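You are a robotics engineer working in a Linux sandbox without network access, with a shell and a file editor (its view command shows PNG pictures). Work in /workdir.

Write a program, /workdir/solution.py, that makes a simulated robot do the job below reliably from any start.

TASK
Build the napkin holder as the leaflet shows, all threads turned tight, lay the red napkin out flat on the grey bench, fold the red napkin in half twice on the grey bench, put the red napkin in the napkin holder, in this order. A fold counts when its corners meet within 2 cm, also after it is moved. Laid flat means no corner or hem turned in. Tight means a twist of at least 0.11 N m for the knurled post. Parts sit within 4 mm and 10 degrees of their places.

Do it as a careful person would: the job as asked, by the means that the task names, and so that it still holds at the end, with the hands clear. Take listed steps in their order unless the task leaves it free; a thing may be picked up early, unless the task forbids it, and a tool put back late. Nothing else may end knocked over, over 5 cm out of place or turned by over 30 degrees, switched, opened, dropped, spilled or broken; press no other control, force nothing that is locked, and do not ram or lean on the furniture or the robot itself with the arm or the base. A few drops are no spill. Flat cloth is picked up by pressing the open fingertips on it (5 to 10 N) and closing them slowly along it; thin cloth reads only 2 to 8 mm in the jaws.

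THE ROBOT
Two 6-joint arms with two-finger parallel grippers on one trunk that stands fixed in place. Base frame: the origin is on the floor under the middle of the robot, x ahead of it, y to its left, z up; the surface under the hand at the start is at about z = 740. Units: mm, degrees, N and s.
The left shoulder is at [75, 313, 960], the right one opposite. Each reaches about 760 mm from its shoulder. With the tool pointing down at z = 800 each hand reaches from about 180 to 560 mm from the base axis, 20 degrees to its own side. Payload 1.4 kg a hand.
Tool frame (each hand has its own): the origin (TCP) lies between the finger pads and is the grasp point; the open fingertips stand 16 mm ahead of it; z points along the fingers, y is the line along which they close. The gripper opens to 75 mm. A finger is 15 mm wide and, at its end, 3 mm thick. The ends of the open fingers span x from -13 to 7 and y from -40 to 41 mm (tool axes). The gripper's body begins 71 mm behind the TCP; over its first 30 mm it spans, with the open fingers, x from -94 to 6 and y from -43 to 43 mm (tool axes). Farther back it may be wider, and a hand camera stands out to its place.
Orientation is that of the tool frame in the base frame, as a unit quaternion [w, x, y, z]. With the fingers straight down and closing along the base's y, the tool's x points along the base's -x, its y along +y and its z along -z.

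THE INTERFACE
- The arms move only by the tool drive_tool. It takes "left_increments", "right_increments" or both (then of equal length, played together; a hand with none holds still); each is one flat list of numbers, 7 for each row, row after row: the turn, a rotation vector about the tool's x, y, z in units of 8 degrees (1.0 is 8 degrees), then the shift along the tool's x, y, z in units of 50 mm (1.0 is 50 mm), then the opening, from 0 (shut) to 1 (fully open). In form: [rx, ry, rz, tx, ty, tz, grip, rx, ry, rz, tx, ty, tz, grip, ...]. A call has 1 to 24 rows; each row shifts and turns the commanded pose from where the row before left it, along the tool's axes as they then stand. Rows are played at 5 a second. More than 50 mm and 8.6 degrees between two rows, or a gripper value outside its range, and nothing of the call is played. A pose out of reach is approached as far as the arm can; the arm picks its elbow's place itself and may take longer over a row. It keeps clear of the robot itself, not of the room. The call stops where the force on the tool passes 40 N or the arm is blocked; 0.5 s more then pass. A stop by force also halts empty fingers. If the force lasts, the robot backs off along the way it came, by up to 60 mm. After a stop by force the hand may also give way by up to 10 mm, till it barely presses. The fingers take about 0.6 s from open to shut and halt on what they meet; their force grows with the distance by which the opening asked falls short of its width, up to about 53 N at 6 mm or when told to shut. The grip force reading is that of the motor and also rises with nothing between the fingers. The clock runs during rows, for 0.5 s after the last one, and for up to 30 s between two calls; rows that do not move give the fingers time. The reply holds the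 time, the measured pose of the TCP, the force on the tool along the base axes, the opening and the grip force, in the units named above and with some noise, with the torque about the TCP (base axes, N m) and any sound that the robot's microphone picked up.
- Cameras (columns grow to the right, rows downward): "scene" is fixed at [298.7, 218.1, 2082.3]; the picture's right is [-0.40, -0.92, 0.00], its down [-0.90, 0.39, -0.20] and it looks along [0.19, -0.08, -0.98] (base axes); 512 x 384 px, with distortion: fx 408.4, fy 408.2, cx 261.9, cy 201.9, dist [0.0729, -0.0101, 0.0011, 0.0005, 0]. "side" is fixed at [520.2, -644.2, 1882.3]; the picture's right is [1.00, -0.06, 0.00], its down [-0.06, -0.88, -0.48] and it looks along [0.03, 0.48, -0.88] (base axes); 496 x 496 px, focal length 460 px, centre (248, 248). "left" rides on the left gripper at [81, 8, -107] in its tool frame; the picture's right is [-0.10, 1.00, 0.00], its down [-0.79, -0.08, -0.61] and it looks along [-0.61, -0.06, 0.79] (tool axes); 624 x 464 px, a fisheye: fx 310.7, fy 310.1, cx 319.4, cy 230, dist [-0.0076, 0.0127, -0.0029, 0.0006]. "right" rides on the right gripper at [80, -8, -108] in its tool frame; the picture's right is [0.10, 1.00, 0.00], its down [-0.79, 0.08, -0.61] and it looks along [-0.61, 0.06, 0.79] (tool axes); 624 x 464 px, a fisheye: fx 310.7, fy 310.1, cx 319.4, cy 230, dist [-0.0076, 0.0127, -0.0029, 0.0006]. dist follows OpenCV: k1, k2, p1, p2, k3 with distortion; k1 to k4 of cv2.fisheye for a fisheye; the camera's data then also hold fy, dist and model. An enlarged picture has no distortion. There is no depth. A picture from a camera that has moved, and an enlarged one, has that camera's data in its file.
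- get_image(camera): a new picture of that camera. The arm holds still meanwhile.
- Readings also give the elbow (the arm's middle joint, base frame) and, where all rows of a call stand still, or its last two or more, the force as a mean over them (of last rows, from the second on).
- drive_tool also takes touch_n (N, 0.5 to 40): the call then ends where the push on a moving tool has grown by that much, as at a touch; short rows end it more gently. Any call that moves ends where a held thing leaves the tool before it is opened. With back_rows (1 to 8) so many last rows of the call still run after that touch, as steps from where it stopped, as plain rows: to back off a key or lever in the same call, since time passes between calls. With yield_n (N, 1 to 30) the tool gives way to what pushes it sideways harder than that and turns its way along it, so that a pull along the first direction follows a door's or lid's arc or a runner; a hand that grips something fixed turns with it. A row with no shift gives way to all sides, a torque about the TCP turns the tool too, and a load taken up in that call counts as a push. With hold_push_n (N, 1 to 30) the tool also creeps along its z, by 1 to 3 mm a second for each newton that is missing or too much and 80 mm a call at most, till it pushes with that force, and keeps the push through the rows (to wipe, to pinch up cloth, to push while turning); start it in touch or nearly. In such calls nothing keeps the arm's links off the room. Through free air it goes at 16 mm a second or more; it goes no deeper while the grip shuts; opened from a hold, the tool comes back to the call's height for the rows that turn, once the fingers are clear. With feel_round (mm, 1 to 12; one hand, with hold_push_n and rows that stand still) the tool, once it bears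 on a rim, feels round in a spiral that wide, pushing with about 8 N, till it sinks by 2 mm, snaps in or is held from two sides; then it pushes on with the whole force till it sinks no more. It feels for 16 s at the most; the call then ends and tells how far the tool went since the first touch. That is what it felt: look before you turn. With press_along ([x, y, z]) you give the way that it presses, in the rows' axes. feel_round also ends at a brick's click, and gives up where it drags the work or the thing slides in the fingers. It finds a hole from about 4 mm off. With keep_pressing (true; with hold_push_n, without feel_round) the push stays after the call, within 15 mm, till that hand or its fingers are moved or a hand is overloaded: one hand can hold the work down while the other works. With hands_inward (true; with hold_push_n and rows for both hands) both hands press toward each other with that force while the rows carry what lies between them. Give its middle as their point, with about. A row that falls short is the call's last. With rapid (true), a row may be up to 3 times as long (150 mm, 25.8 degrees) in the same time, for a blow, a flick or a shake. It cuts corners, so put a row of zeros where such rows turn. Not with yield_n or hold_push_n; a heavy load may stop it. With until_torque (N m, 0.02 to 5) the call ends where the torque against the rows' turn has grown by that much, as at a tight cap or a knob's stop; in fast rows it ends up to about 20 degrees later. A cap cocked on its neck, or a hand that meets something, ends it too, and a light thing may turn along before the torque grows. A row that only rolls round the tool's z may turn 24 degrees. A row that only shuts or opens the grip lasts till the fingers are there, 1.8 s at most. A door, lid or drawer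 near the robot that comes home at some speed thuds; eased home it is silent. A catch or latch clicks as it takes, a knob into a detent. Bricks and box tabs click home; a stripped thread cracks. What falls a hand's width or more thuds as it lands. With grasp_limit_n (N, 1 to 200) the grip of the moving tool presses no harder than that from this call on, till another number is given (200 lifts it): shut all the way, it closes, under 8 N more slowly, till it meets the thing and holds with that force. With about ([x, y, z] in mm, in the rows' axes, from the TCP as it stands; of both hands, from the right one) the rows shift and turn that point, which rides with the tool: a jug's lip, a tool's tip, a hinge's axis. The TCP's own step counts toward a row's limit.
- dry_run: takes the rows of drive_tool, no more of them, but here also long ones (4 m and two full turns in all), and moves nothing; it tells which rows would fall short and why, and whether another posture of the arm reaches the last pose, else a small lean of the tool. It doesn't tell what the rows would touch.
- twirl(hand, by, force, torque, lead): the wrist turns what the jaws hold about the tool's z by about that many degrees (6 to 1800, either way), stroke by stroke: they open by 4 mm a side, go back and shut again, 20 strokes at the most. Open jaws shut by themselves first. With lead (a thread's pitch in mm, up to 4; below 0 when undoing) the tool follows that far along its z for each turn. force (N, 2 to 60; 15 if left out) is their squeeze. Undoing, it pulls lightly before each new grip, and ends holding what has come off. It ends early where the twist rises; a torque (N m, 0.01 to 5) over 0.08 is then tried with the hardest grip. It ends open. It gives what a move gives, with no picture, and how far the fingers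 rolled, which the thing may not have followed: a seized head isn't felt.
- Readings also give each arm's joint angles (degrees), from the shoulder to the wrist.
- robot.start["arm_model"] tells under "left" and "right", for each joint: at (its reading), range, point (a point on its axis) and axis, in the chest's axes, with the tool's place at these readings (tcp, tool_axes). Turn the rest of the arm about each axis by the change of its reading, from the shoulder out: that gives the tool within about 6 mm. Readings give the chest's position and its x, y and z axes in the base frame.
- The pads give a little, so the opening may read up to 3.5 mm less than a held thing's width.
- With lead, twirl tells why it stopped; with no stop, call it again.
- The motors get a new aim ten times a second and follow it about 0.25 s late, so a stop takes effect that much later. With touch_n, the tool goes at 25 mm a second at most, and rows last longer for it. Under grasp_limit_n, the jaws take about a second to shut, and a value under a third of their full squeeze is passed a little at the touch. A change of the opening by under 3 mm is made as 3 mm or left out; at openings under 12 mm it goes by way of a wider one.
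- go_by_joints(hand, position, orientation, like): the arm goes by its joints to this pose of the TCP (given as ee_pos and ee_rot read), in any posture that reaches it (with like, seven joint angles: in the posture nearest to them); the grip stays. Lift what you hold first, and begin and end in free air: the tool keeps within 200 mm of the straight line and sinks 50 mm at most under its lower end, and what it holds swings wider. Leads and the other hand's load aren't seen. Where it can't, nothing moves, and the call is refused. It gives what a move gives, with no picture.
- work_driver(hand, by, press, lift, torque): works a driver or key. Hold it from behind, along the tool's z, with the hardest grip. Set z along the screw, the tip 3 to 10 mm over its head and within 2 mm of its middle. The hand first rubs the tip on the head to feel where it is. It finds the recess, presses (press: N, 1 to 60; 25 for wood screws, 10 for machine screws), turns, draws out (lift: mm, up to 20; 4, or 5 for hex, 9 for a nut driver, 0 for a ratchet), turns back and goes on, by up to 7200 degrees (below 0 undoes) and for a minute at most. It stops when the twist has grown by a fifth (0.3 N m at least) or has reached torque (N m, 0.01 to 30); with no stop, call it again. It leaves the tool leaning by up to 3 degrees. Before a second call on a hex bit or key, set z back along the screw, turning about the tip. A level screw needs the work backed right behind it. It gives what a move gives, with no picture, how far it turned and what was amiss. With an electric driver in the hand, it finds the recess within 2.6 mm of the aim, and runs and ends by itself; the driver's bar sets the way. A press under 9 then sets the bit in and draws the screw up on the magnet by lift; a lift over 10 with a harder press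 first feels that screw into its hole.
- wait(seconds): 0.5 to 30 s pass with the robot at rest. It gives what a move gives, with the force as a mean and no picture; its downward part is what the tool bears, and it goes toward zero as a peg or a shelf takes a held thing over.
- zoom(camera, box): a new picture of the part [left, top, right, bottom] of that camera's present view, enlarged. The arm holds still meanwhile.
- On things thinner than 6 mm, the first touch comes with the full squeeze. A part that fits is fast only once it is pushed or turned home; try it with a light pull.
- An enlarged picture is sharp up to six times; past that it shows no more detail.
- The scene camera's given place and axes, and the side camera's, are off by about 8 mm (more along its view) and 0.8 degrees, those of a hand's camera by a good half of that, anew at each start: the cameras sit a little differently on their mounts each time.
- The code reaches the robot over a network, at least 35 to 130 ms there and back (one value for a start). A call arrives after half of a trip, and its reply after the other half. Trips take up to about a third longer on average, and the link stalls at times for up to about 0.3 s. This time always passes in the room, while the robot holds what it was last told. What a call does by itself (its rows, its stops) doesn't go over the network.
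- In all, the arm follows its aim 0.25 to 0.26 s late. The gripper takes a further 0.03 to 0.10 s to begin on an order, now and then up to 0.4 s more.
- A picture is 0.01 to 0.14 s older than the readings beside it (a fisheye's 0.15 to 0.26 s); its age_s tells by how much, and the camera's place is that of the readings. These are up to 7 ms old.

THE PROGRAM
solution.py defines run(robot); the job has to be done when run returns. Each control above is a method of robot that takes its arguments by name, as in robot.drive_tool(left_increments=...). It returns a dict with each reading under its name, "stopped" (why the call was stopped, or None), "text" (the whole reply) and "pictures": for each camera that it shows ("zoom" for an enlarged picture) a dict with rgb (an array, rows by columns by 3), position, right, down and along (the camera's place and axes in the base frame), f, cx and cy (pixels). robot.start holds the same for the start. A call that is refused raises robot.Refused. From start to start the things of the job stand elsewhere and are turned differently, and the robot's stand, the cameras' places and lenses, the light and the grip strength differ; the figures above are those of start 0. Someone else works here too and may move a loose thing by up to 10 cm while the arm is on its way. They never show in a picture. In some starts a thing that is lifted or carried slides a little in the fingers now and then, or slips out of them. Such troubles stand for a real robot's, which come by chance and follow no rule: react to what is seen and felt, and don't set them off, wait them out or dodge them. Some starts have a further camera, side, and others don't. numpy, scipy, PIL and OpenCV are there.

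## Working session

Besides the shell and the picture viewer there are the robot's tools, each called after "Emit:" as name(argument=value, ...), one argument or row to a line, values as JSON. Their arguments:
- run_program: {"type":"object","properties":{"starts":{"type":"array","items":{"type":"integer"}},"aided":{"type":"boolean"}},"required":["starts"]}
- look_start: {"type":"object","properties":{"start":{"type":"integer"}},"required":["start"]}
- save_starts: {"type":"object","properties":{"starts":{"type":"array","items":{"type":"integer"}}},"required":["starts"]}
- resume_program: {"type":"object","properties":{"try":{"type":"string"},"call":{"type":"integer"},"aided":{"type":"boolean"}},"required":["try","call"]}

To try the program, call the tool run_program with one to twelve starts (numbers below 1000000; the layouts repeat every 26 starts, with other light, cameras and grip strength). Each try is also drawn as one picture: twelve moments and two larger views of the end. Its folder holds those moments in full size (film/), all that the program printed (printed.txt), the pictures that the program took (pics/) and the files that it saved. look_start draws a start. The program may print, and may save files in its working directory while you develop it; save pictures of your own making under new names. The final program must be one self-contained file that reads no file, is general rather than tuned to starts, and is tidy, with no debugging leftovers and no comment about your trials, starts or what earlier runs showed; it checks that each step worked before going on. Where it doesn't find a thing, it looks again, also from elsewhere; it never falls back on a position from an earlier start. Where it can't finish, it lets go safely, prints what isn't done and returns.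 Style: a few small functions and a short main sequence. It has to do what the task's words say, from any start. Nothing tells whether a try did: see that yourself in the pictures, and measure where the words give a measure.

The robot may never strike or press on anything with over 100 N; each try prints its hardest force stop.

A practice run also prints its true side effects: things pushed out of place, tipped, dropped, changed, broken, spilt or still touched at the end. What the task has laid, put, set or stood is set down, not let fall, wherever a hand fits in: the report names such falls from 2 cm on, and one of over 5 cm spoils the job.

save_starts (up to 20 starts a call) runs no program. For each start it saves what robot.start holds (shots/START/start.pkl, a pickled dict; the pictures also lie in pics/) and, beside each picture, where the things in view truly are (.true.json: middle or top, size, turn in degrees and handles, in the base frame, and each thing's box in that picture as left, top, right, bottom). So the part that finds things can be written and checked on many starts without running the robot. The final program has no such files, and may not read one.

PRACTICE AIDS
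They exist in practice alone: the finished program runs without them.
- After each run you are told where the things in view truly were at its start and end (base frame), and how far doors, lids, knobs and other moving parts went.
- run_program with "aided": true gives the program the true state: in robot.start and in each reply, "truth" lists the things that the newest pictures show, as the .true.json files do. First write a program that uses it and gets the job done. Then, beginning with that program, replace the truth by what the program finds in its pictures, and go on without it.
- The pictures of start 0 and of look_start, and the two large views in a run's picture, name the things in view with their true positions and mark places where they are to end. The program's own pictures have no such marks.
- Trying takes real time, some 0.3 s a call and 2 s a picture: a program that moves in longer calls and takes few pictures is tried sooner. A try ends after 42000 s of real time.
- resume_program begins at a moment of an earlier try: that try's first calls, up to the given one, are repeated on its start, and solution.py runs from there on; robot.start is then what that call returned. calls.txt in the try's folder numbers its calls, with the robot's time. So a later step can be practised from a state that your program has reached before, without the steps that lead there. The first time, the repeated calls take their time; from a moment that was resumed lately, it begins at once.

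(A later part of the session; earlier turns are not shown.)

```bash
cd /workdir; ls runs/090_start2 | tr '\n' ' ' | cut -c1-900; for s in 0 5 11; do echo == $s; grep -v "hold \[" runs/090_start$s/log.txt | grep -n -A16 "checkpoint t_" | cut -c1-170 | head -44; done
```

```text
calls.pkl calls.txt ck_106.pkl ck_140.pkl ck_162.pkl ck_164.pkl ck_189.pkl ck_215.pkl ck_260.pkl ck_286.pkl ck_313.pkl ck_339.pkl ck_349.pkl ck_382.pkl ck_404.pkl ck_406.pkl ck_43.pkl ck_430.pkl ck_455.pkl ck_482.pkl ck_510.pkl ck_536.pkl ck_564.pkl ck_590.pkl ck_71.pkl ck_8.pkl ck_96.pkl f1_2.pk f1_2.png f1_2_hang_side.pk f1_2_hang_side.png f1_8.pk f1_8.png f1_8_hang_side.pk f1_8_hang_side.png f2_2.pk f2_2.png f2_2_hang_side.pk f2_2_hang_side.png f2_8.pk f2_8.png f2_8_hang_side.pk f2_8_hang_side.png film film.png log.txt pics printed.txt r0.pk r0.png r1.pk r1.png r10.pk r10.png r11.pk r11.png r12.pk r12.png r13.pk r13.png r14.pk r14.png r15.pk r15.png r16.pk r16.png r2.pk r2.png r3.pk r3.png r4.pk r4.png r5.pk r5.png r6.pk r6.png r7.pk r7.png r8.pk r8.png r9.pk r9.png s_2.pk s_2.png s_2_hang_side.pk s_2_hang_side.png s_8.pk s_8.png s_8_hang_side.pk s_8_hang_side.png solution.py t_2.pk t
== 0
67:[checkpoint t_4: call 153]
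68-t_4 open 0.49 share 0.49: sim 286 real 729 call 153
69-   plan 17 [('left', [395.0, 129.0], 119, [20, 29, 36]), ('right', [467.0, -1.0], -61, [20, 34, 36])] [327.  60. 742.]
70-   seen left [ 2 -4] 0.9372213 0.86474609375
71-   pinched 1.5 [('left', 2.9)]
72-   after left 7.0
73-   pinched 3.0 [('left', 3.0)]
74-   after left 8.8
75-   pinched 0.0 [('left', 2.9)]
76-   after left 9.4
77-   pinched 1.5 [('left', 2.3)]
78-   after left -18.8
79-a pinch did not take
80-[checkpoint r5: call 195]
81-r5 open 0.46 share 0.45: sim 371 real 965 call 195
82-   plan 38 [('left', [573.0, 92.0], 154, [30, 34, 48]), ('right', [304.0, -82.0], -146, [10, 28, 25])] [593. 110. 742.]
83-   variant r4
--
124:[checkpoint t_7: call 284]
125-t_7 open 0.5 share 0.49: sim 544 real 1394 call 284
126-   plan 16 [('left', [394.0, 131.0], 119, [20, 29, 35]), ('right', [470.0, 0.0], -61, [20, 35, 36])] [327.  60. 742.]
127-   seen left [ 0 -3] 0.94292563 0.87640380859375
128-   pinched 1.5 [('left', 3.0)]
129-   after left -0.1
130-   before right 4.1
131-   pinched 1.5 [('right', 4.9)]
132-   after right -7.6
133-   pinched 3.0 [('right', 3.8)]
134-   after right -11.0
135-   pinched 0.0 [('right', 3.0)]
136-   after right -8.6
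137-the right hand cannot reach [502.  -6. 817.]
138-23 r0 41 r1 73 r2 85 N 95 FLAT f1[4, 14] t[5, 15] [a pinch did not ] 46 r4 97 N 97 FLAT f1[2, 5] t[2, 6] [the right hand c]
139-Traceback (most recent call last):
140-  File "solution.py", line 2736, in run
== 5
45:[checkpoint t_2: call 106]
46-t_2 open 0.5 share 0.49: sim 178 real 439 call 106
47-   plan 40 [('left', [532.0, 63.0], 50, [10, 38, 31]), ('right', [441.0, -46.0], -130, [40, 45, 48])] [347.   0. 742.]
48-   seen right [ 9 16] 0.8504356 0.95343017578125
49-   pinched 1.5 [('right', 2.0)]
50-   after right 2.3
51-   before left 2.8
52-   pinched 1.5 [('left', 0.0)]
53-   before left 7.7
54-   pinched 3.0 [('left', 36.0)]
55-   after left -2.6
56-   pinched 0.0 [('left', 0.0)]
57-   pinched 1.5 [('left', 0.0)]
58-the left hand cannot reach [520.  60. 867.]
59-26 r1 85 N 99 FLAT f1[3, 9] t[3, 9] [the left hand ca]
60-Traceback (most recent call last):
61-  File "solution.py", line 2736, in run
== 11
124:[checkpoint t_9: call 290]
125-t_9 open 0.48 share 0.47: sim 510 real 1255 call 290
126-   plan 15 [('left', [444.0, 102.0], 102, [20, 31, 37]), ('right', [460.0, -45.0], -78, [20, 28, 33])] [327.   0. 742.]
127-   seen left [-2 -1] 0.9780476 0.82464599609375
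128-   pinched 1.5 [('left', 2.3)]
129-   after left 9.7
130-   pinched 3.0 [('left', 3.5)]
131-   after left 2.6
132-   before right 13.2
133-   pinched 1.5 [('right', 10.4)]
134-   after right 9.7
135-   pinched 3.0 [('right', 6.4)]
136-   after right -17.5
137-   pinched 0.0 [('right', 2.6)]
138-   after right -13.6
139-   pinched 1.5 [('right', 2.3)]
140-   after right -13.3
```

```bash
cd /workdir && cat > dev/lays.py <<'E'
# lays.py RUN : per lift, variant, true corners held, and tucks of the held / trailing corners
from vc import *
import glob,re
rows=[]
for run in sys.argv[1:]:
  for d in sorted(glob.glob(f'/workdir/runs/{run}_start*')):
    r=d.split('/')[-1]; log=open(d+'/log.txt').read()
    parts=re.split(r'\[checkpoint (\w+): call \d+\]',log)[1:]
    names,texts=parts[::2],parts[1::2]
    for i,(n,t) in enumerate(zip(names[:-1],texts)):
        v=re.search(r'variant (\S+)',t); h=re.search(r'hang (\[.*\])',t); p=re.search(r'stretch (\d+) (\d+)',t)
        if not v or not h or n[0]!='r': continue
        H=np.array(eval(h.group(1))); c=cl(r,names[i+1]); 
        tuck=[min(norm(tp.place-c.tc[k]) for tp in c.tips) for k in range(4)]
        true=[min(c.tips,key=lambda tp:norm(tp.place-c.tc[k])).true*(tuck[k]<12) for k in range(4)]
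        rows.append(dict(run=r,name=n,next=names[i+1],var=v.group(1),H=H,tuck=np.array(tuck),true=np.array(true),open=c.open,flat=flat_corners(c) is not None,width=int(p.group(2)) if p else 0,tc=c.tc))
pickle.dump(rows,open('/tmp/lays.pkl','wb'))
E
./py dev/lays.py 090 && ./py - <<'E'
import pickle,numpy as np
R=pickle.load(open('/tmp/lays.pkl','rb'))
for var in ('r0','r1','r2','r4','N'):
    low=[];top=[];both=[]
    for r in R:
        if r['var']!=var: continue
        z=r['H'][:,2]; o=np.argsort(z)
        if z[o[1]]<90 and z[o[2]]>250:
            low+=[(r['true'][k]>0.4,r['tuck'][k],z[k]) for k in o[:2]]; top+=[(r['true'][k]>0.4,r['tuck'][k]) for k in o[2:]]; both.append((all(r['true'][o[:2]]>0.4),r['flat'],r['open']))
    low,top,both=map(np.array,(low,top,both))
    print(var,sum(r['var']==var for r in R),len(both),'low true %.2f clean %.2f'%(low[:,0].mean(),(low[:,1]<9).mean()),'top true %.2f clean %.2f'%(top[:,0].mean(),(top[:,1]<9).mean()),'both %.2f flat %.2f open %.2f'%tuple(both.mean(0)))
print()
for r in R:
    if r['var']=='N':
        o=np.argsort(r['H'][:,2]); print(r['run'][9:],r['name'],r['width'],r['H'][o,2],r['tuck'][o].round().astype(int),r['open'],'FLAT'*r['flat'])
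E
```

```text
r0 27 15 low true 0.70 clean 0.83 top true 0.03 clean 0.23 both 0.60 flat 0.00 open 0.67
r1 31 17 low true 0.76 clean 0.76 top true 0.03 clean 0.18 both 0.53 flat 0.00 open 0.80
r2 30 18 low true 0.69 clean 0.81 top true 0.08 clean 0.33 both 0.44 flat 0.00 open 0.79
r4 30 19 low true 0.71 clean 0.79 top true 0.05 clean 0.24 both 0.58 flat 0.05 open 0.78
N 46 43 low true 0.87 clean 0.90 top true 0.59 clean 0.92 both 0.79 flat 0.28 open 0.92

0 r3 367 [ 31  39 334 354] [5 3 5 5] 0.95 FLAT
0 r6 379 [ 28  38 334 343] [2 3 4 4] 0.97 FLAT
11 r1 369 [ 23  29 330 330] [2 6 4 5] 0.9 
11 r4 375 [ 22  36 329 341] [3 3 4 7] 0.93 
11 r6 376 [ 25  26 325 332] [2 1 2 3] 0.97 
11 r8 373 [ 30  32 331 334] [2 1 4 2] 0.98 FLAT
11 r14 371 [ 27  31 333 339] [ 1  3 32 20] 0.9 
11 r17 360 [ 23  37 333 337] [ 2  9  3 11] 0.99 
13 r1 371 [ 31  37 332 335] [3 6 4 4] 0.96 FLAT
16 r1 380 [ 33  40 330 341] [5 3 4 4] 0.96 FLAT
16 r7 368 [ 29  37 335 338] [6 3 4 3] 0.97 FLAT
16 r11 341 [ 21  51 329 345] [15 65 24 19] 0.69 
19 r1 367 [ 78 226 295 341] [32  3  4  1] 0.48 
19 r10 367 [ 26  31 334 339] [5 2 2 8] 0.91 
19 r12 375 [ 33  35 332 342] [4 3 1 6] 0.94 
19 r14 375 [ 26  44 329 342] [ 5 11  2  4] 0.94 
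19 r17 373 [ 34  49 324 347] [2 1 4 6] 0.86 
2 r1 376 [ 27  32 333 336] [1 4 5 3] 0.97 FLAT
2 r5 333 [ 35  68 334 342] [4 3 1 3] 0.92 
2 r7 380 [ 16  39 318 340] [5 3 7 4] 0.97 FLAT
2 r14 196 [ -1  30 224 333] [55  2 42  2] 0.48 
21 r15 367 [ 42  43 337 341] [5 9 5 5] 0.94 
21 r16 366 [ 37  41 339 340] [9 5 5 7] 0.93 
21 r17 363 [ 37  41 339 342] [8 6 4 8] 0.87 
21 r19 370 [ 37  40 334 343] [3 5 4 2] 0.95 
24 r2 374 [ 29  36 331 333] [2 3 4 3] 0.96 FLAT
24 r15 307 [ 23  55 329 335] [ 3 11  6 22] 0.78 
3 r1 375 [ 30  34 336 343] [2 3 3 2] 0.99 FLAT
3 r5 371 [ 35  40 337 346] [1 3 5 5] 0.81 
3 r6 376 [ 91 102 334 339] [2 2 6 6] 0.73 
3 r8 380 [ 35  38 328 342] [2 2 5 3] 0.95 FLAT
3 r12 374 [ 22  53 325 341] [7 4 5 6] 0.89 
3 r14 377 [ 18  33 330 331] [11  6  4  4] 0.96 
5 r1 370 [ 28  34 330 339] [2 4 4 1] 0.99 FLAT
6 r6 377 [ 34  36 339 341] [1 4 2 3] 0.94 
6 r7 374 [ 32  70 333 338] [2 4 3 1] 0.92 
6 r9 375 [ 29  31 336 339] [2 2 1 2] 0.96 
6 r11 373 [ 25  32 333 337] [1 2 2 3] 0.89 
6 r13 375 [ 28  31 335 338] [2 1 1 4] 0.96 
6 r15 373 [ 28  34 335 340] [1 1 3 4] 0.92 
6 r17 374 [ 27  35 336 339] [1 2 2 2] 0.91 
6 r19 376 [ 28  33 335 337] [2 2 3 3] 0.92 
6 r21 373 [ 28  36 335 341] [1 1 4 6] 0.85 
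9 r2 370 [ 31  40 336 341] [ 3 13  2  5] 0.93 
9 r3 365 [ 29  56 338 340] [ 3 12  1  6] 0.92 
9 r4 366 [ 29  46 332 342] [ 3 13  3  9] 0.83 
```

```bash
cd /workdir && rm -f a.png; ./py dev/pick.py 090 5 330 6/r7@ 6/r10@ 6/r12@ 6/r14@ 6/r20@ 19/r11@ 19/r13@ 19/r18@ 21/r16@ 21/r20@ 11/r2@ 11/r5@ 11/r7@ 11/r18@ 3/r6@ 3/r15@ 9/r3@ 9/r4@ 13/r2@ 0/r4@
```

```text
(no output)
```

View /workdir/a.png

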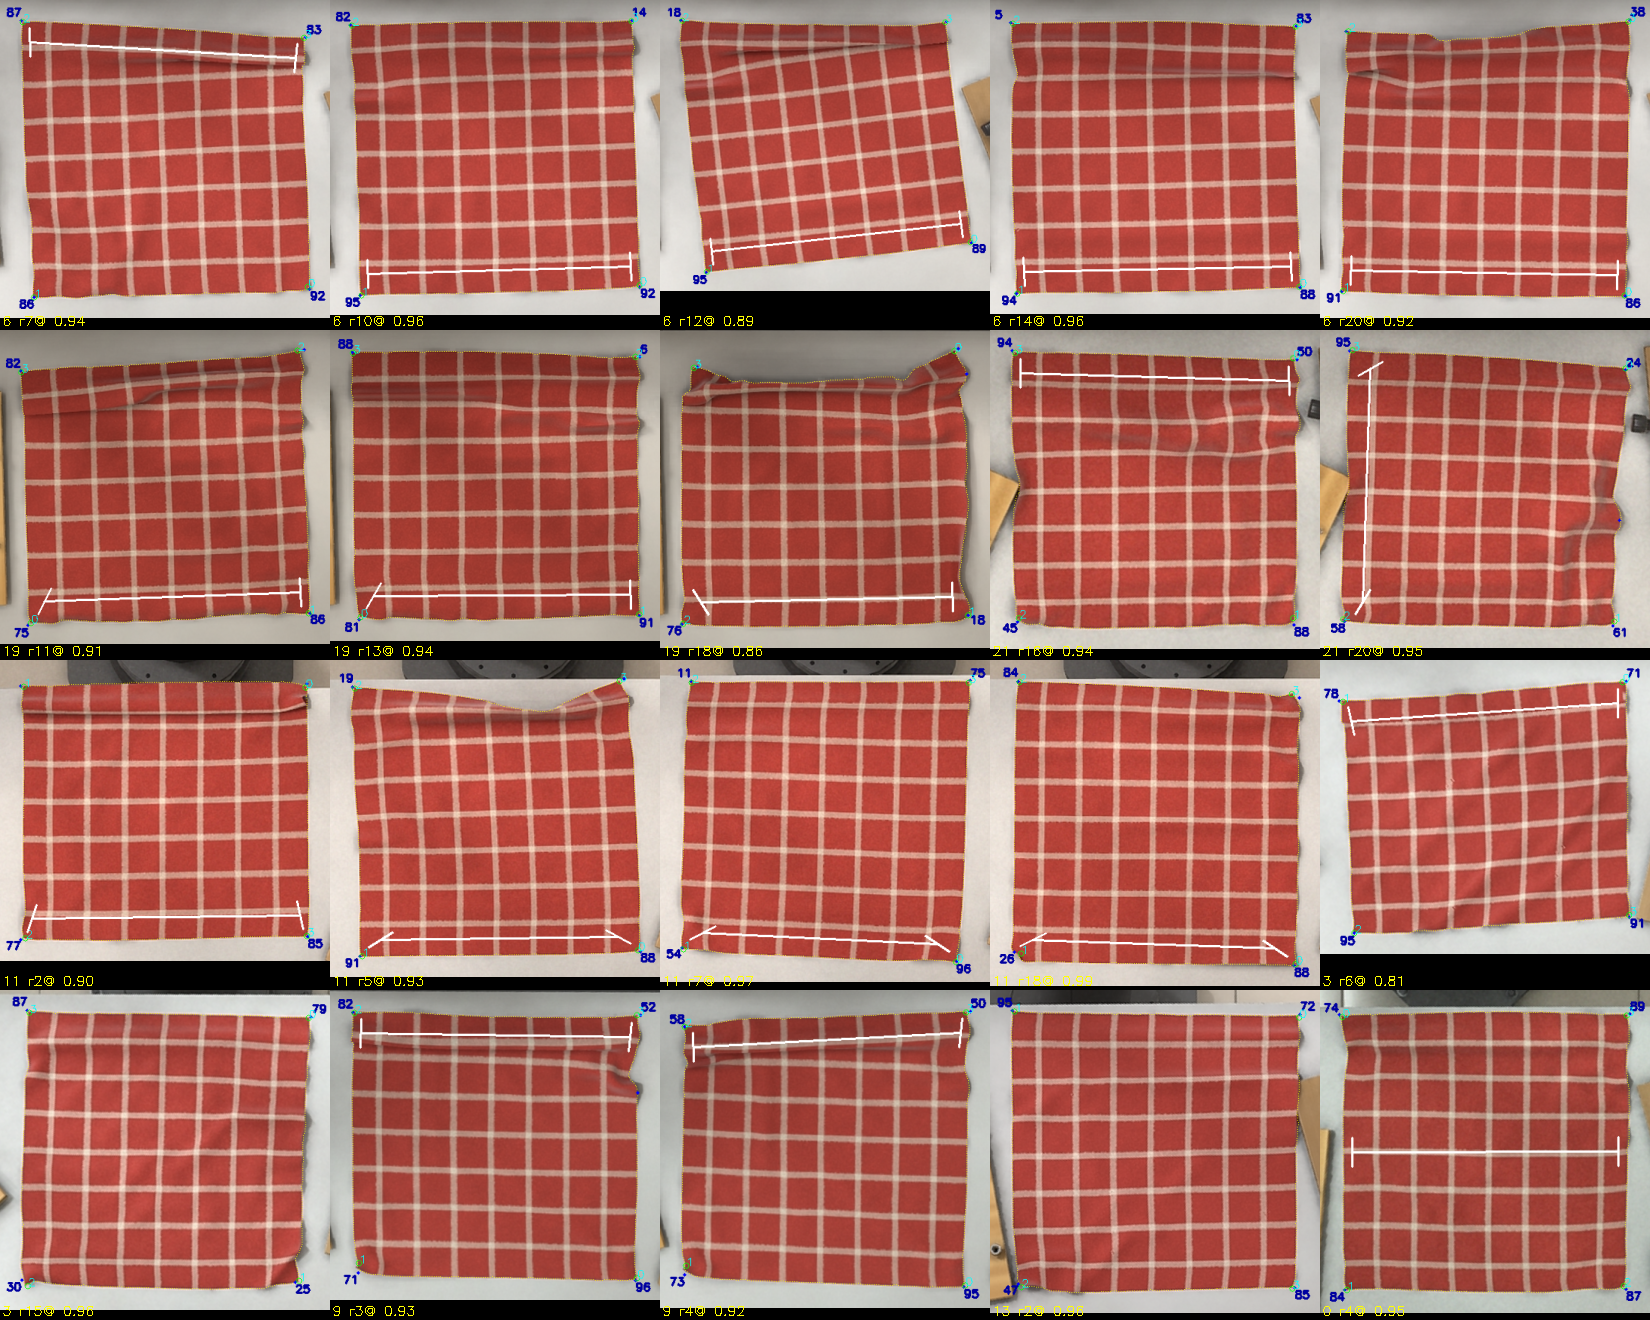

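```bash
cd /workdir && for s in 2 3 9 16 24; do echo == $s; grep -v "hold \[" runs/090_start$s/log.txt | awk '/^t_/{p=1} /^r[0-9]/{p=0} p' | grep -v "checkpoint\|pull None\|seen " | cut -c1-150 | sed 's/  */ /g'; done
```

```text
== 2
t_2 open 0.51 share 0.50: sim 190 real 440 call 106
 plan 15 [('left', [473.0, 136.0], 50, [20, 29, 36]), ('right', [375.0, 20.0], -130, [20, 29, 35])] [317. 10. 742.]
 pinched 1.5 [('right', 3.1)]
 after right -2.9
 before left 3.5
 pinched 1.5 [('left', 2.6)]
 after left 3.4
 lift None [2.6, 2.9]
 hang [[228, 97, 23], [273, 99, 28], [281, 110, 57], [212, 94, 42]]
 down None [2.6, 3.1]
f2_2 open 0.27 share 0.27: sim 249 real 647 call 140
 laid [[185, 98, -1], [185, 98, 0], [160, 112, -1], [157, 110, -1]]
 plan 14 [('left', [311.0, 91.0], 96, [20, 29, 35]), ('right', [332.0, -70.0], -84, [20, 30, 36])] [317. 20. 742.]
 start [[192, 74, -1], [192, 74, 0], [169, 91, -1], [166, 89, -1]]
 pinched 1.5 [('left', 3.1), ('right', 3.6)]
 lift None [3.1, 3.4]
 hang [[226, 96, 26], [263, 101, 57], [270, 119, 86], [222, 103, 32]]
 down None [3.1, 3.4]
s_2 open 0.28 share 0.28: sim 296 real 787 call 162
 laid [[183, 80, -1], [156, 76, 1], [133, 100, -1], [173, 83, -1]]
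t_8 open 0.51 share 0.50: sim 644 real 1686 call 349
 plan 19 [('left', [472.0, 141.0], 50, [10, 24, 32]), ('right', [372.0, 27.0], -130, [30, 36, 41])] [317. 10. 742.]
 pinched 1.5 [('right', 3.4)]
 after right -3.9
 before left 1.6
 pinched 1.5 [('left', 3.1)]
 after left 4.5
 lift None [3.1, 2.1]
 hang [[252, 136, 62], [271, 134, 94], [232, 106, 49], [234, 105, 50]]
 pull out of reach
 down out of reach [3.1, 2.1]
f2_8 open 0.27 share 0.27: sim 702 real 1852 call 382
 laid [[183, 130, -1], [160, 133, -1], [178, 116, -1], [184, 115, 0]]
 plan 14 [('left', [326.0, 101.0], 98, [20, 29, 35]), ('right', [351.0, -60.0], -82, [20, 30, 36])] [317. 20. 742.]
 start [[179, 93, -1], [156, 100, -1], [171, 80, -1], [177, 78, 0]]
 pinched 1.5 [('left', 3.9), ('right', 7.0)]
 lift None [3.6, 6.5]
 hang [[262, 86, 47], [271, 87, 71], [257, 95, 44], [254, 84, 45]]
 down None [3.6, 6.5]
s_8 open 0.25 share 0.25: sim 746 real 1993 call 404
 laid [[165, 83, 1], [146, 85, 1], [162, 93, -1], [162, 84, 0]]
== 3
t_2 open 0.51 share 0.51: sim 189 real 463 call 109
 plan 15 [('left', [412.0, 108.0], 96, [20, 30, 36]), ('right', [423.0, -42.0], -84, [20, 29, 35])] [317. 0. 742.]
 pinched 1.5 [('left', 3.4)]
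 after left -0.1
 before right 2.7
 pinched 1.5 [('right', 3.1)]
 after right 2.8
 lift None [3.4, 3.1]
 hang [[256, -107, 41], [224, -103, 52], [215, -100, 51], [260, -100, 55]]
 down None [3.7, 3.1]
f2_2 open 0.27 share 0.27: sim 248 real 675 call 144
 laid [[170, -105, 0], [154, -110, -1], [147, -112, -1], [156, -103, 1]]
 plan 14 [('left', [318.0, 75.0], 85, [20, 29, 36]), ('right', [304.0, -87.0], -95, [20, 29, 35])] [317. 0. 742.]
 start [[185, -84, 0], [169, -90, -1], [163, -93, -1], [171, -83, 1]]
 pinched 1.5 [('left', 3.7), ('right', 6.5)]
 lift None [3.7, 6.1]
 hang [[253, -77, 52], [247, -90, 69], [240, -98, 65], [256, -80, 70]]
 down None [4.1, 5.1]
s_2 open 0.26 share 0.26: sim 291 real 873 call 166
 laid [[144, -88, 1], [126, -105, -1], [125, -107, -1], [128, -89, 2]]
t_9 open 0.49 share 0.49: sim 673 real 1910 call 372
 plan 17 [('left', [409.0, 102.0], 101, [20, 29, 35]), ('right', [439.0, -40.0], -79, [20, 30, 36])] [317. 0. 742.]
 pinched 1.5 [('left', 3.4)]
 after left -1.0
 before right 5.7
 pinched 1.5 [('right', 2.7)]
 after right -1.1
 lift None [3.4, 2.7]
 hang [[248, -107, 35], [228, -97, 35], [228, -92, 36], [257, -96, 42]]
 down None [3.7, 2.7]
f2_9 open 0.26 share 0.26: sim 734 real 2132 call 407
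 laid [[184, -114, -1], [173, -108, -1], [167, -112, -1], [171, -112, 1]]
 plan 14 [('left', [318.0, 50.0], 93, [20, 30, 36]), ('right', [324.0, -113.0], -87, [20, 29, 35])] [317. 0. 742.]
 start [[177, -90, -1], [166, -84, -1], [160, -87, -1], [164, -87, 1]]
 pinched 1.5 [('left', 7.8), ('right', 3.7)]
 lift None [7.8, 3.7]
 hang [[274, -74, 46], [246, -81, 62], [228, -96, 61], [271, -75, 65]]
 down None [7.8, 3.7]
s_9 open 0.27 share 0.27: sim 779 real 2301 call 429
 laid [[153, -82, -1], [134, -92, -1], [123, -122, 9], [137, -84, 1]]
== 9
t_6 open 0.5 share 0.50: sim 391 real 989 call 198
 plan 15 [('left', [444.0, 63.0], 49, [20, 29, 36]), ('right', [344.0, -49.0], -131, [20, 29, 35])] [317. 0. 742.]
 pinched 1.5 [('right', 2.8)]
 after right 4.2
 before left 1.9
 pinched 1.5 [('left', 2.8)]
 after left 1.4
 lift None [2.5, 2.8]
 hang [[220, 116, 52], [273, 100, 64], [261, 103, 36], [240, 117, 56]]
 down None [2.5, 2.8]
f2_6 open 0.27 share 0.26: sim 447 real 1159 call 231
 laid [[141, 129, 1], [147, 107, 6], [172, 104, -1], [147, 124, 4]]
 plan 14 [('left', [310.0, 96.0], 95, [20, 29, 35]), ('right', [327.0, -66.0], -85, [20, 30, 36])] [317. 0. 742.]
 start [[151, 99, 1], [155, 76, 6], [179, 71, -1], [157, 93, 4]]
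 pinched 1.5 [('left', 3.4), ('right', 3.4)]
 lift None [3.4, 3.1]
 hang [[227, 110, 69], [270, 78, 84], [259, 76, 55], [237, 97, 74]]
 down None [3.4, 3.1]
s_6 open 0.25 share 0.24: sim 488 real 1336 call 251
 laid [[136, 104, 0], [135, 72, 9], [158, 67, -1], [134, 101, 4]]
== 16
t_2 open 0.44 share 0.44: sim 189 real 516 call 119
 plan 20 [('left', [404.0, 48.0], 115, [30, 35, 40]), ('right', [471.0, -74.0], -65, [20, 30, 37])] [327. -10. 742.]
 pinched 1.5 [('left', 3.5)]
 after left -2.4
 before right 1.0
 pinched 1.5 [('right', 6.6)]
 after right 2.8
 pinched 3.0 [('right', 4.2)]
 after right -1.0
 lift None [3.5, 4.0]
 hang [[258, -103, 15], [229, -89, 66], [192, -93, 81], [276, -94, 44]]
 down None [3.5, 4.4]
f2_2 open 0.3 share 0.29: sim 260 real 749 call 164
 laid [[177, -131, 3], [101, -100, -1], [74, -115, -1], [154, -128, -1]]
t_8 open 0.5 share 0.50: sim 563 real 1564 call 330
 plan 15 [('left', [441.0, 56.0], 111, [20, 32, 36]), ('right', [494.0, -84.0], 111, [20, 29, 35])] [327. -20. 742.]
 pinched 1.5 [('left', 1.8)]
 after left 3.3
 before right 6.5
 pinched 1.5 [('right', 2.6)]
 after right 4.1
 lift None [1.8, 2.6]
 hang [[240, -90, 33], [219, -86, 45], [251, -96, 46], [249, -89, 38]]
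 down None [1.8, 2.6]
f2_8 open 0.25 share 0.25: sim 618 real 1704 call 365
 laid [[141, -115, -1], [117, -117, 0], [138, -117, 2], [142, -111, 1]]
 plan 15 [('left', [335.0, 66.0], 77, [20, 30, 36]), ('right', [296.0, -92.0], -103, [20, 29, 35])] [327. -20. 742.]
 start [[177, -81, -1], [155, -89, 0], [175, -84, 2], [177, -77, 1]]
 [374 stopped] stopped in row 6 (left hand): the held thing left the tool; the commanded pose is now the measured one
 pinched 1.5 [('left', 2.9), ('right', 3.5)]
 lift None [2.6, 3.5]
 hang [[241, -85, 59], [234, -83, 52], [294, -73, 77], [268, -73, 60]]
 down None [2.6, 3.5]
s_8 open 0.25 share 0.25: sim 663 real 1827 call 388
 laid [[137, -92, 0], [142, -90, -1], [132, -90, 6], [143, -79, 1]]
== 24
t_3 open 0.5 share 0.49: sim 268 real 769 call 152
 plan 18 [('left', [398.0, 133.0], 119, [20, 29, 35]), ('right', [474.0, 7.0], -61, [20, 35, 36])] [327. 50. 742.]
 pinched 1.5 [('left', 3.1)]
 after left -0.8
 before right 5.8
 pinched 1.5 [('right', 2.5)]
 after right 0.4
 lift None [3.1, 2.5]
 hang [[261, -94, 24], [235, -81, 22], [229, -86, 41], [272, -101, 50]]
 down None [3.1, 2.7]
f2_3 open 0.27 share 0.27: sim 329 real 980 call 186
 laid [[183, -93, -1], [182, -85, -1], [153, -92, -1], [163, -101, 2]]
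 plan 15 [('left', [334.0, 131.0], 88, [20, 30, 36]), ('right', [322.0, -32.0], -92, [20, 33, 35])] [327. 60. 742.]
 start [[190, -78, -1], [188, -70, -1], [160, -80, -1], [170, -88, 2]]
 pinched 1.5 [('left', 4.2), ('right', 1.9)]
 lift None [4.0, 1.9]
 hang [[304, 56, -1], [274, 44, -1], [237, -58, 23], [264, -71, 63]]
 down None [4.0, 1.9]
s_3 open 0.27 share 0.27: sim 374 real 1139 call 208
 laid [[218, 76, 2], [190, 65, -1], [180, -61, 1], [155, -64, 1]]
```

```bash
cd /workdir && rm -f a.png; ./py dev/pick.py 090 6 290 2/t_2@ 2/f2_2@ 2/s_2@ 2/t_8@ 2/f2_8@ 2/s_8@ 3/t_2@ 3/f2_2@ 3/s_2@ 3/t_9@ 3/f2_9@ 3/s_9@ 9/t_6@ 9/f2_6@ 9/s_6@ 16/t_8@ 16/f2_8@ 16/s_8@ 24/t_3@ 24/f2_3@ 24/s_3@ 16/t_2@ 16/f2_2@ 11/t_9@
```

```text
(no output)
```

View /workdir/a.png

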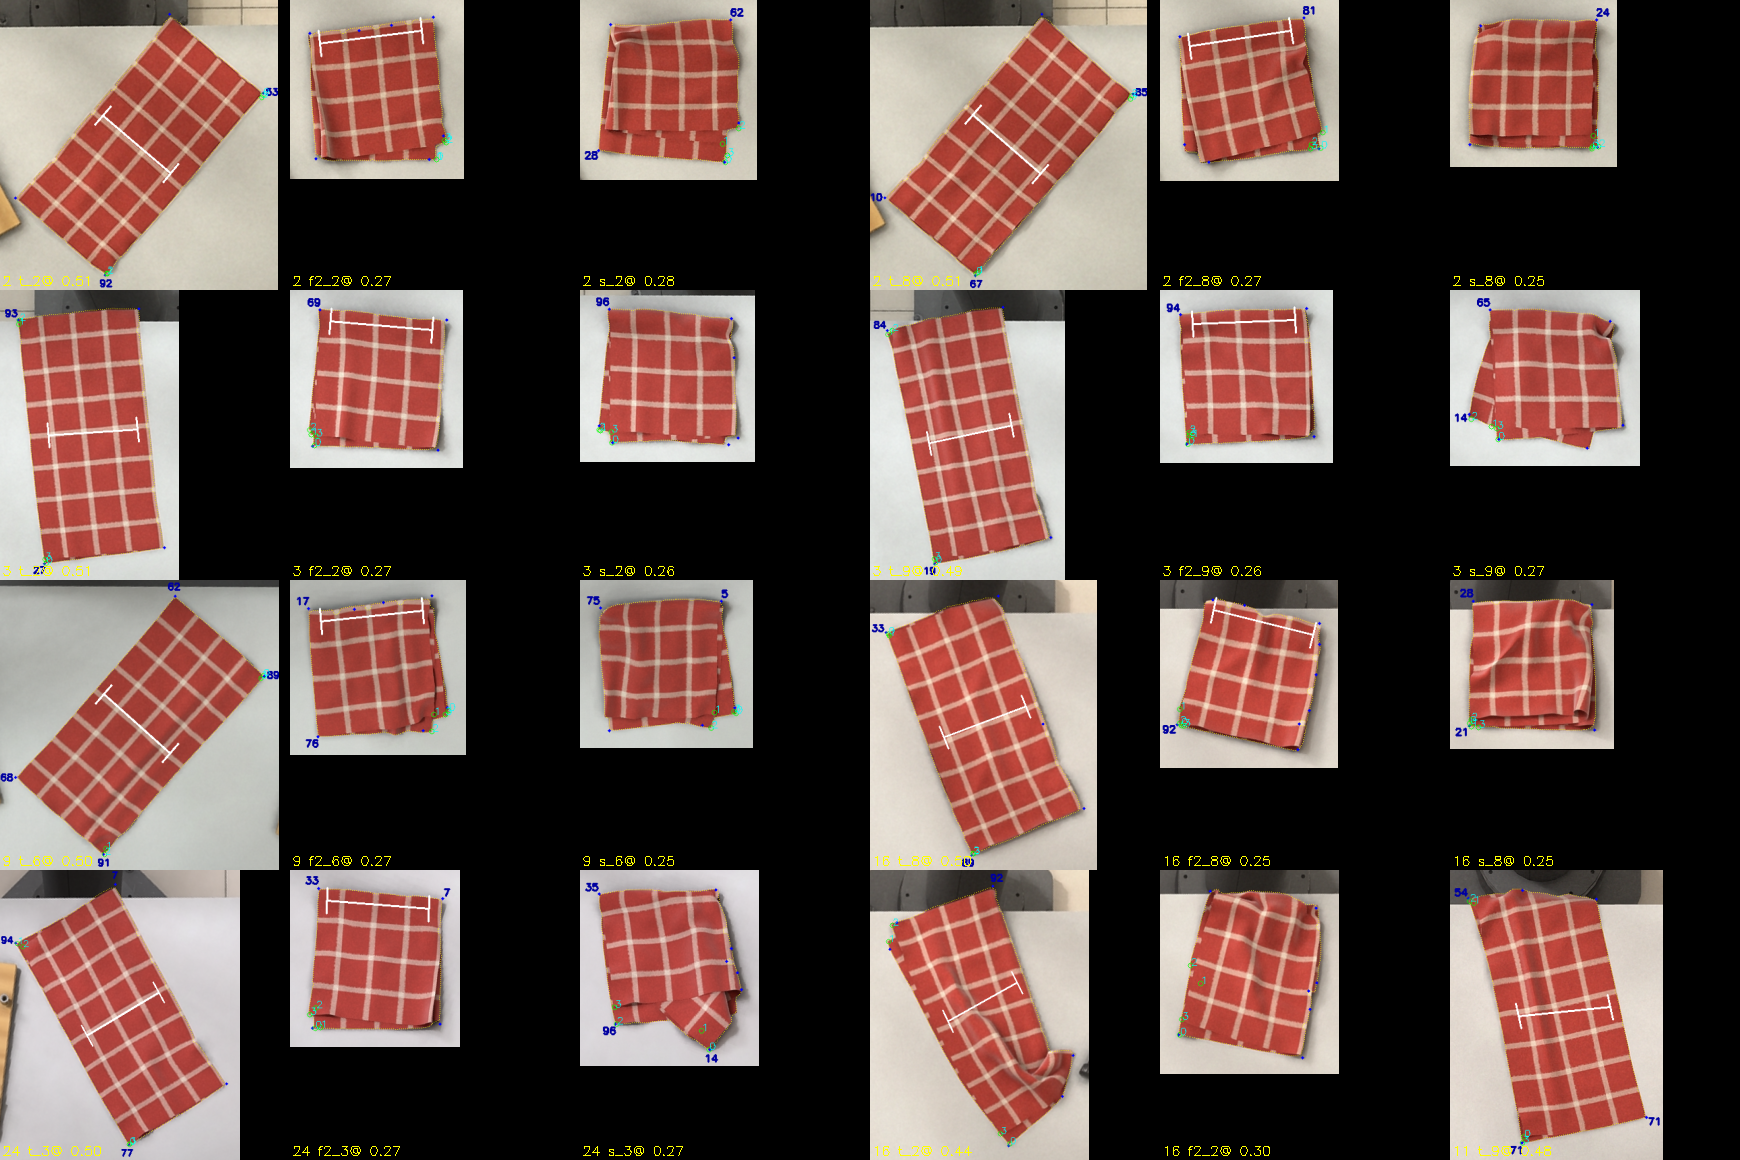

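```bash
cd /workdir
cat > tests/outback.py <<'E'
BACK_PULL = Pull([(-60, 365, 0), (-60, 345, 0)], [], [(-20, 328, 0), (30, 288, 0), (100, 224, 0), (160, 165, 0), (175, 150, 5), (140, 152, 12), (100, 135, 18), (65, 105, 20), (35, 70, 20), (12, 40, 15), (-4, 22, 10), (0, 7, 5)], 50)
def end_pinches(frame, size, depth=40, opening=46, sides=(18, 18), press=8):
    inward = frame[:2, 1] * np.sign(frame[0, 1]); hem = at(frame)[:2] - size[1] / 2 * inward
    return [Pinch(hem + s * (size[0] / 2 - side) * square_to(inward) + (depth - opening / 2) * inward, inward, opening=opening, press=press) for s, side in zip((1, -1), sides)]
def back_drape(room, pinches, pull=None):
    middle = free_place(room, (NAPKIN / 2, NAPKIN / 2), heading(room.bench[:, 0]), (370, 0))
    return Drape(room, [[p] for p in pinches], pinches[0].closing, middle @ shift(40 - NAPKIN / 4), pull or BACK_PULL).plan()
def plan_turn(room, cloth):
    start = cloth.rectangle()[0]
    start = flat_pose(*at(start)[:2], heading(start[:, 0] * np.sign(start[0, 0])), CLOTH_Z)
    best = (np.inf, None)
    for by in (60, -60, 75, -75, 90, -90):
        end = free_place(room, (NAPKIN / 2, NAPKIN), heading(room.bench[:, 0]) + by, (460, 20))
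        fold = back_drape(room, end_pinches(end, (NAPKIN / 2, NAPKIN)))
        slide = Slide(room, start, end, (np.sign(by) * 55, 100)).plan()
        print("   turn", by, at(end), slide.cost, fold.cost)
        best = min(best, (slide.cost / 2 + fold.cost, slide), key=lambda choice: choice[0])
    return best[1]
def where(d, name, cams=()):
    snap(d.room, name, cams) if cams else d.room.rig.robot.get_image(camera='scene')
    tips = np.array([carry(h.pose, FINGERTIPS) for h in d.room.rig.hands])
    say(' ', name, offs(d, tcs(d.room)), offs(d, tips), [h.width for h in d.room.rig.hands])
def play_back(d, c):
    rig = d.room.rig
    d.shifts = pinch_up(d.room, c, {hand: (path[0], d.grips[hand][1]) for hand, path in d.paths(0, 1).items()})
    snap(d.room, 'pinch', ['left', 'right']); say('  pinch', carry(inv(d.start), tcs(d.room)).round().astype(int).tolist(), [h.width for h in rig.hands])
    sweep(rig, d.paths(1, 7), 40); rig.update(rig.robot.wait(seconds=0.7)); where(d, 'hang', ['side', 'right'])
    sweep(rig, d.paths(7, 13), 35); where(d, 'far', ['side', 'right'])
    tc = carry(inv(d.end), tcs(d.room)); low = tc[np.argsort(tc[:, 2])[:2]].mean(0); by = low[0] + 44
    d.stops[13:] = d.stops[13:] + np.linspace(0.3, 3, len(d.stops) - 13).clip(0, 1)[:, None, None] * (pose(by * d.end[:3, 0]) - np.eye(4))
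    sweep(rig, d.paths(13, -2), 25); where(d, 'down', ['side', 'left', 'right'])
    parting = d.pull.parting; shares = np.linspace(0, 1, 2 + parting // 15)[1:]
    rig.drive({hand: [(blend(*path[:2], share), share * parting) for share in shares] + [(blend(*path[1:], share), parting) for share in (0, 0.4, 1)] for hand, path in d.paths(-3).items()})
E
cat > tests/ob1.py <<'E'
@guard
def run(robot):
    room, _ = restore(robot, '090_start2', 96); relink(room)
    c = look(room, 'f1'); plan_turn(room, c).play(c)
    c = look(room, 't'); tag[0] = 'f2'; say('t', pair_gaps(c.tc)[:2], room.rig.robot.n)
    d = back_drape(room, end_pinches(*c.rectangle())); mark(c, d); say('  start', carry(inv(d.start), c.tc).round().astype(int).tolist()); play_back(d, c)
    c = look(room, 'f2'); say(f'f2 {pair_gaps(c.tc)[-1]} {c.rectangle()[1].round()} {offs(d, c.tc)}', room.rig.robot.n)
E
python3 build.py tests/cloth_common.py tests/outback.py tests/ob1.py && ./py - <<'E'
from vc import *
import lib,time
exec(open('/workdir/tests/outback.py').read())
room=ck('090_start2',96); c=cl('090_start2','f1_2'); t=time.time(); s=plan_turn(room,c); print(s.cost,time.time()-t)
E
```

```text
   turn 60 [480.  70. 742.] 5.916891504595018 10.56706114398422
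   turn -60 [480.  20. 742.] 4.841532540581244 10.150394477317555
   turn 75 [470.  40. 742.] 6.958558171261685 9.733727810650887
   turn -75 [470.  20. 742.] 5.916891504595018 9.733727810650887
   turn 90 [460.  20. 742.] 8.00022483792835 8.900394477317555
   turn -90 [460.  20. 742.] 6.958558171261684 8.900394477317555
6.958558171261684 3.042447090148926
```

Emit:
resume_program(
  try="090_start2",
  call=96,
  aided=true,
)

```text
start 2: the program ran to its end; ended at 238 s after 42 calls; force stops 0; side effects: none; picture: runs/091_start2/film.png
truly, at the start (base frame, mm): napkin holder middle [501.0, -301.0, 752.0], turned -152.0 degrees; name plate middle [334.0, 392.0, 769.0], turned -69.0 degrees; wire rail middle [491.0, 491.0, 778.0], turned -69.0 degrees; knurled post middle [388.0, 492.0, 757.0], turned -115.0 degrees; wire rail middle [517.0, 426.0, 778.0], turned -69.0 degrees; knurled post middle [673.0, 387.0, 751.0], turned 4.0 degrees; red napkin middle [492.0, 147.0, 760.0], its own corners [[519.0, 202.0, 741.0], [597.0, 111.0, 741.0], [521.0, 47.0, 741.0], [347.0, 227.0, 741.0]], 24% lying open; grey bench top [648.0, 80.0, 740.0], turned -90.0 degrees; napkin holder top [501.0, -301.0, 752.0], turned -152.0 degrees; rail board middle [453.0, 439.0, 755.0], turned -69.0 degrees
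truly, at the end (base frame, mm): napkin holder middle [501.0, -301.0, 752.0], turned -152.0 degrees; name plate middle [334.0, 392.0, 769.0], turned -69.0 degrees; wire rail middle [491.0, 491.0, 778.0], turned -69.0 degrees; knurled post middle [388.0, 492.0, 757.0], turned -115.0 degrees; wire rail middle [517.0, 426.0, 778.0], turned -69.0 degrees; knurled post middle [673.0, 387.0, 751.0], turned 4.0 degrees; red napkin middle [364.0, 20.0, 751.0], its own corners [[237.0, 38.0, 686.0], [401.0, 63.0, 753.0], [310.0, -65.0, 748.0], [305.0, -66.0, 741.0]], 31% lying open; grey bench top [648.0, 80.0, 740.0], turned -90.0 degrees; napkin holder top [501.0, -301.0, 752.0], turned -152.0 degrees; rail board middle [453.0, 439.0, 755.0], turned -69.0 degrees
t [1, 4] 108
  start [[363, -90, -1], [-12, -87, -1], [-11, -86, 0], [359, -92, -1]]
  pinch [[360, -86, -1], [24, -73, -2], [20, -80, 3], [356, -87, -1]] [6.2, 2.1]
  hang [[-66, 46, -1], [-67, 91, 242], [-68, -79, 359], [-40, -66, 41]] [[-63, 72, 364], [-64, -70, 366]] [2.6, 1.8]
  far [[-86, 43, -56], [107, 85, 37], [169, -81, 144], [-22, -60, -1]] [[170, 71, 146], [173, -68, 149]] [2.6, 1.8]
  down [[-90, 44, -56], [67, 70, 20], [12, -84, 52], [-22, -60, -1]] [[21, 71, 67], [14, -69, 57]] [2.6, 1.8]
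f2 179 [225. 228.] [[-90, 44, -56], [74, 69, 11], [-17, -59, 6], [-22, -60, -1]] 138
```

```bash
cd /workdir && rm -f a.png; ./py dev/pick.py 091 3 560 2/t@ 2/f2_pinch_left 2/f2_pinch_right 2/f2_hang_side 2/f2_hang_right 2/f2_far_side; grep -v "turn " runs/091_start2/log.txt | head -20 | cut -c1-160
```

```text
[checkpoint f1: call 98]
f1 open 0.52 share 0.51: sim 162 real 1 call 98
[checkpoint t: call 108]
t open 0.51 share 0.50: sim 191 real 45 call 108
t [1, 4] 108
   plan 9 [('left', [284.0, 86.0], 97, [20, 26, 21]), ('right', [306.0, -77.0], -83, [20, 26, 21])] [316.   0. 742.]
  start [[363, -90, -1], [-12, -87, -1], [-11, -86, 0], [359, -92, -1]]
   seen left [-3 -5] 0.9715993 0.8282470703125
   seen right [0 7] 0.940307 0.83563232421875
   pinched 1.5 [('left', 6.2), ('right', 2.1)]
  pinch [[360, -86, -1], [24, -73, -2], [20, -80, 3], [356, -87, -1]] [6.2, 2.1]
  hang [[-66, 46, -1], [-67, 91, 242], [-68, -79, 359], [-40, -66, 41]] [[-63, 72, 364], [-64, -70, 366]] [2.6, 1.8]
  far [[-86, 43, -56], [107, 85, 37], [169, -81, 144], [-22, -60, -1]] [[170, 71, 146], [173, -68, 149]] [2.6, 1.8]
  down [[-90, 44, -56], [67, 70, 20], [12, -84, 52], [-22, -60, -1]] [[21, 71, 67], [14, -69, 57]] [2.6, 1.8]
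[checkpoint f2: call 138]
f2 open 0.31 share 0.30: sim 238 real 241 call 138
f2 179 [225. 228.] [[-90, 44, -56], [74, 69, 11], [-17, -59, 6], [-22, -60, -1]] 138
```

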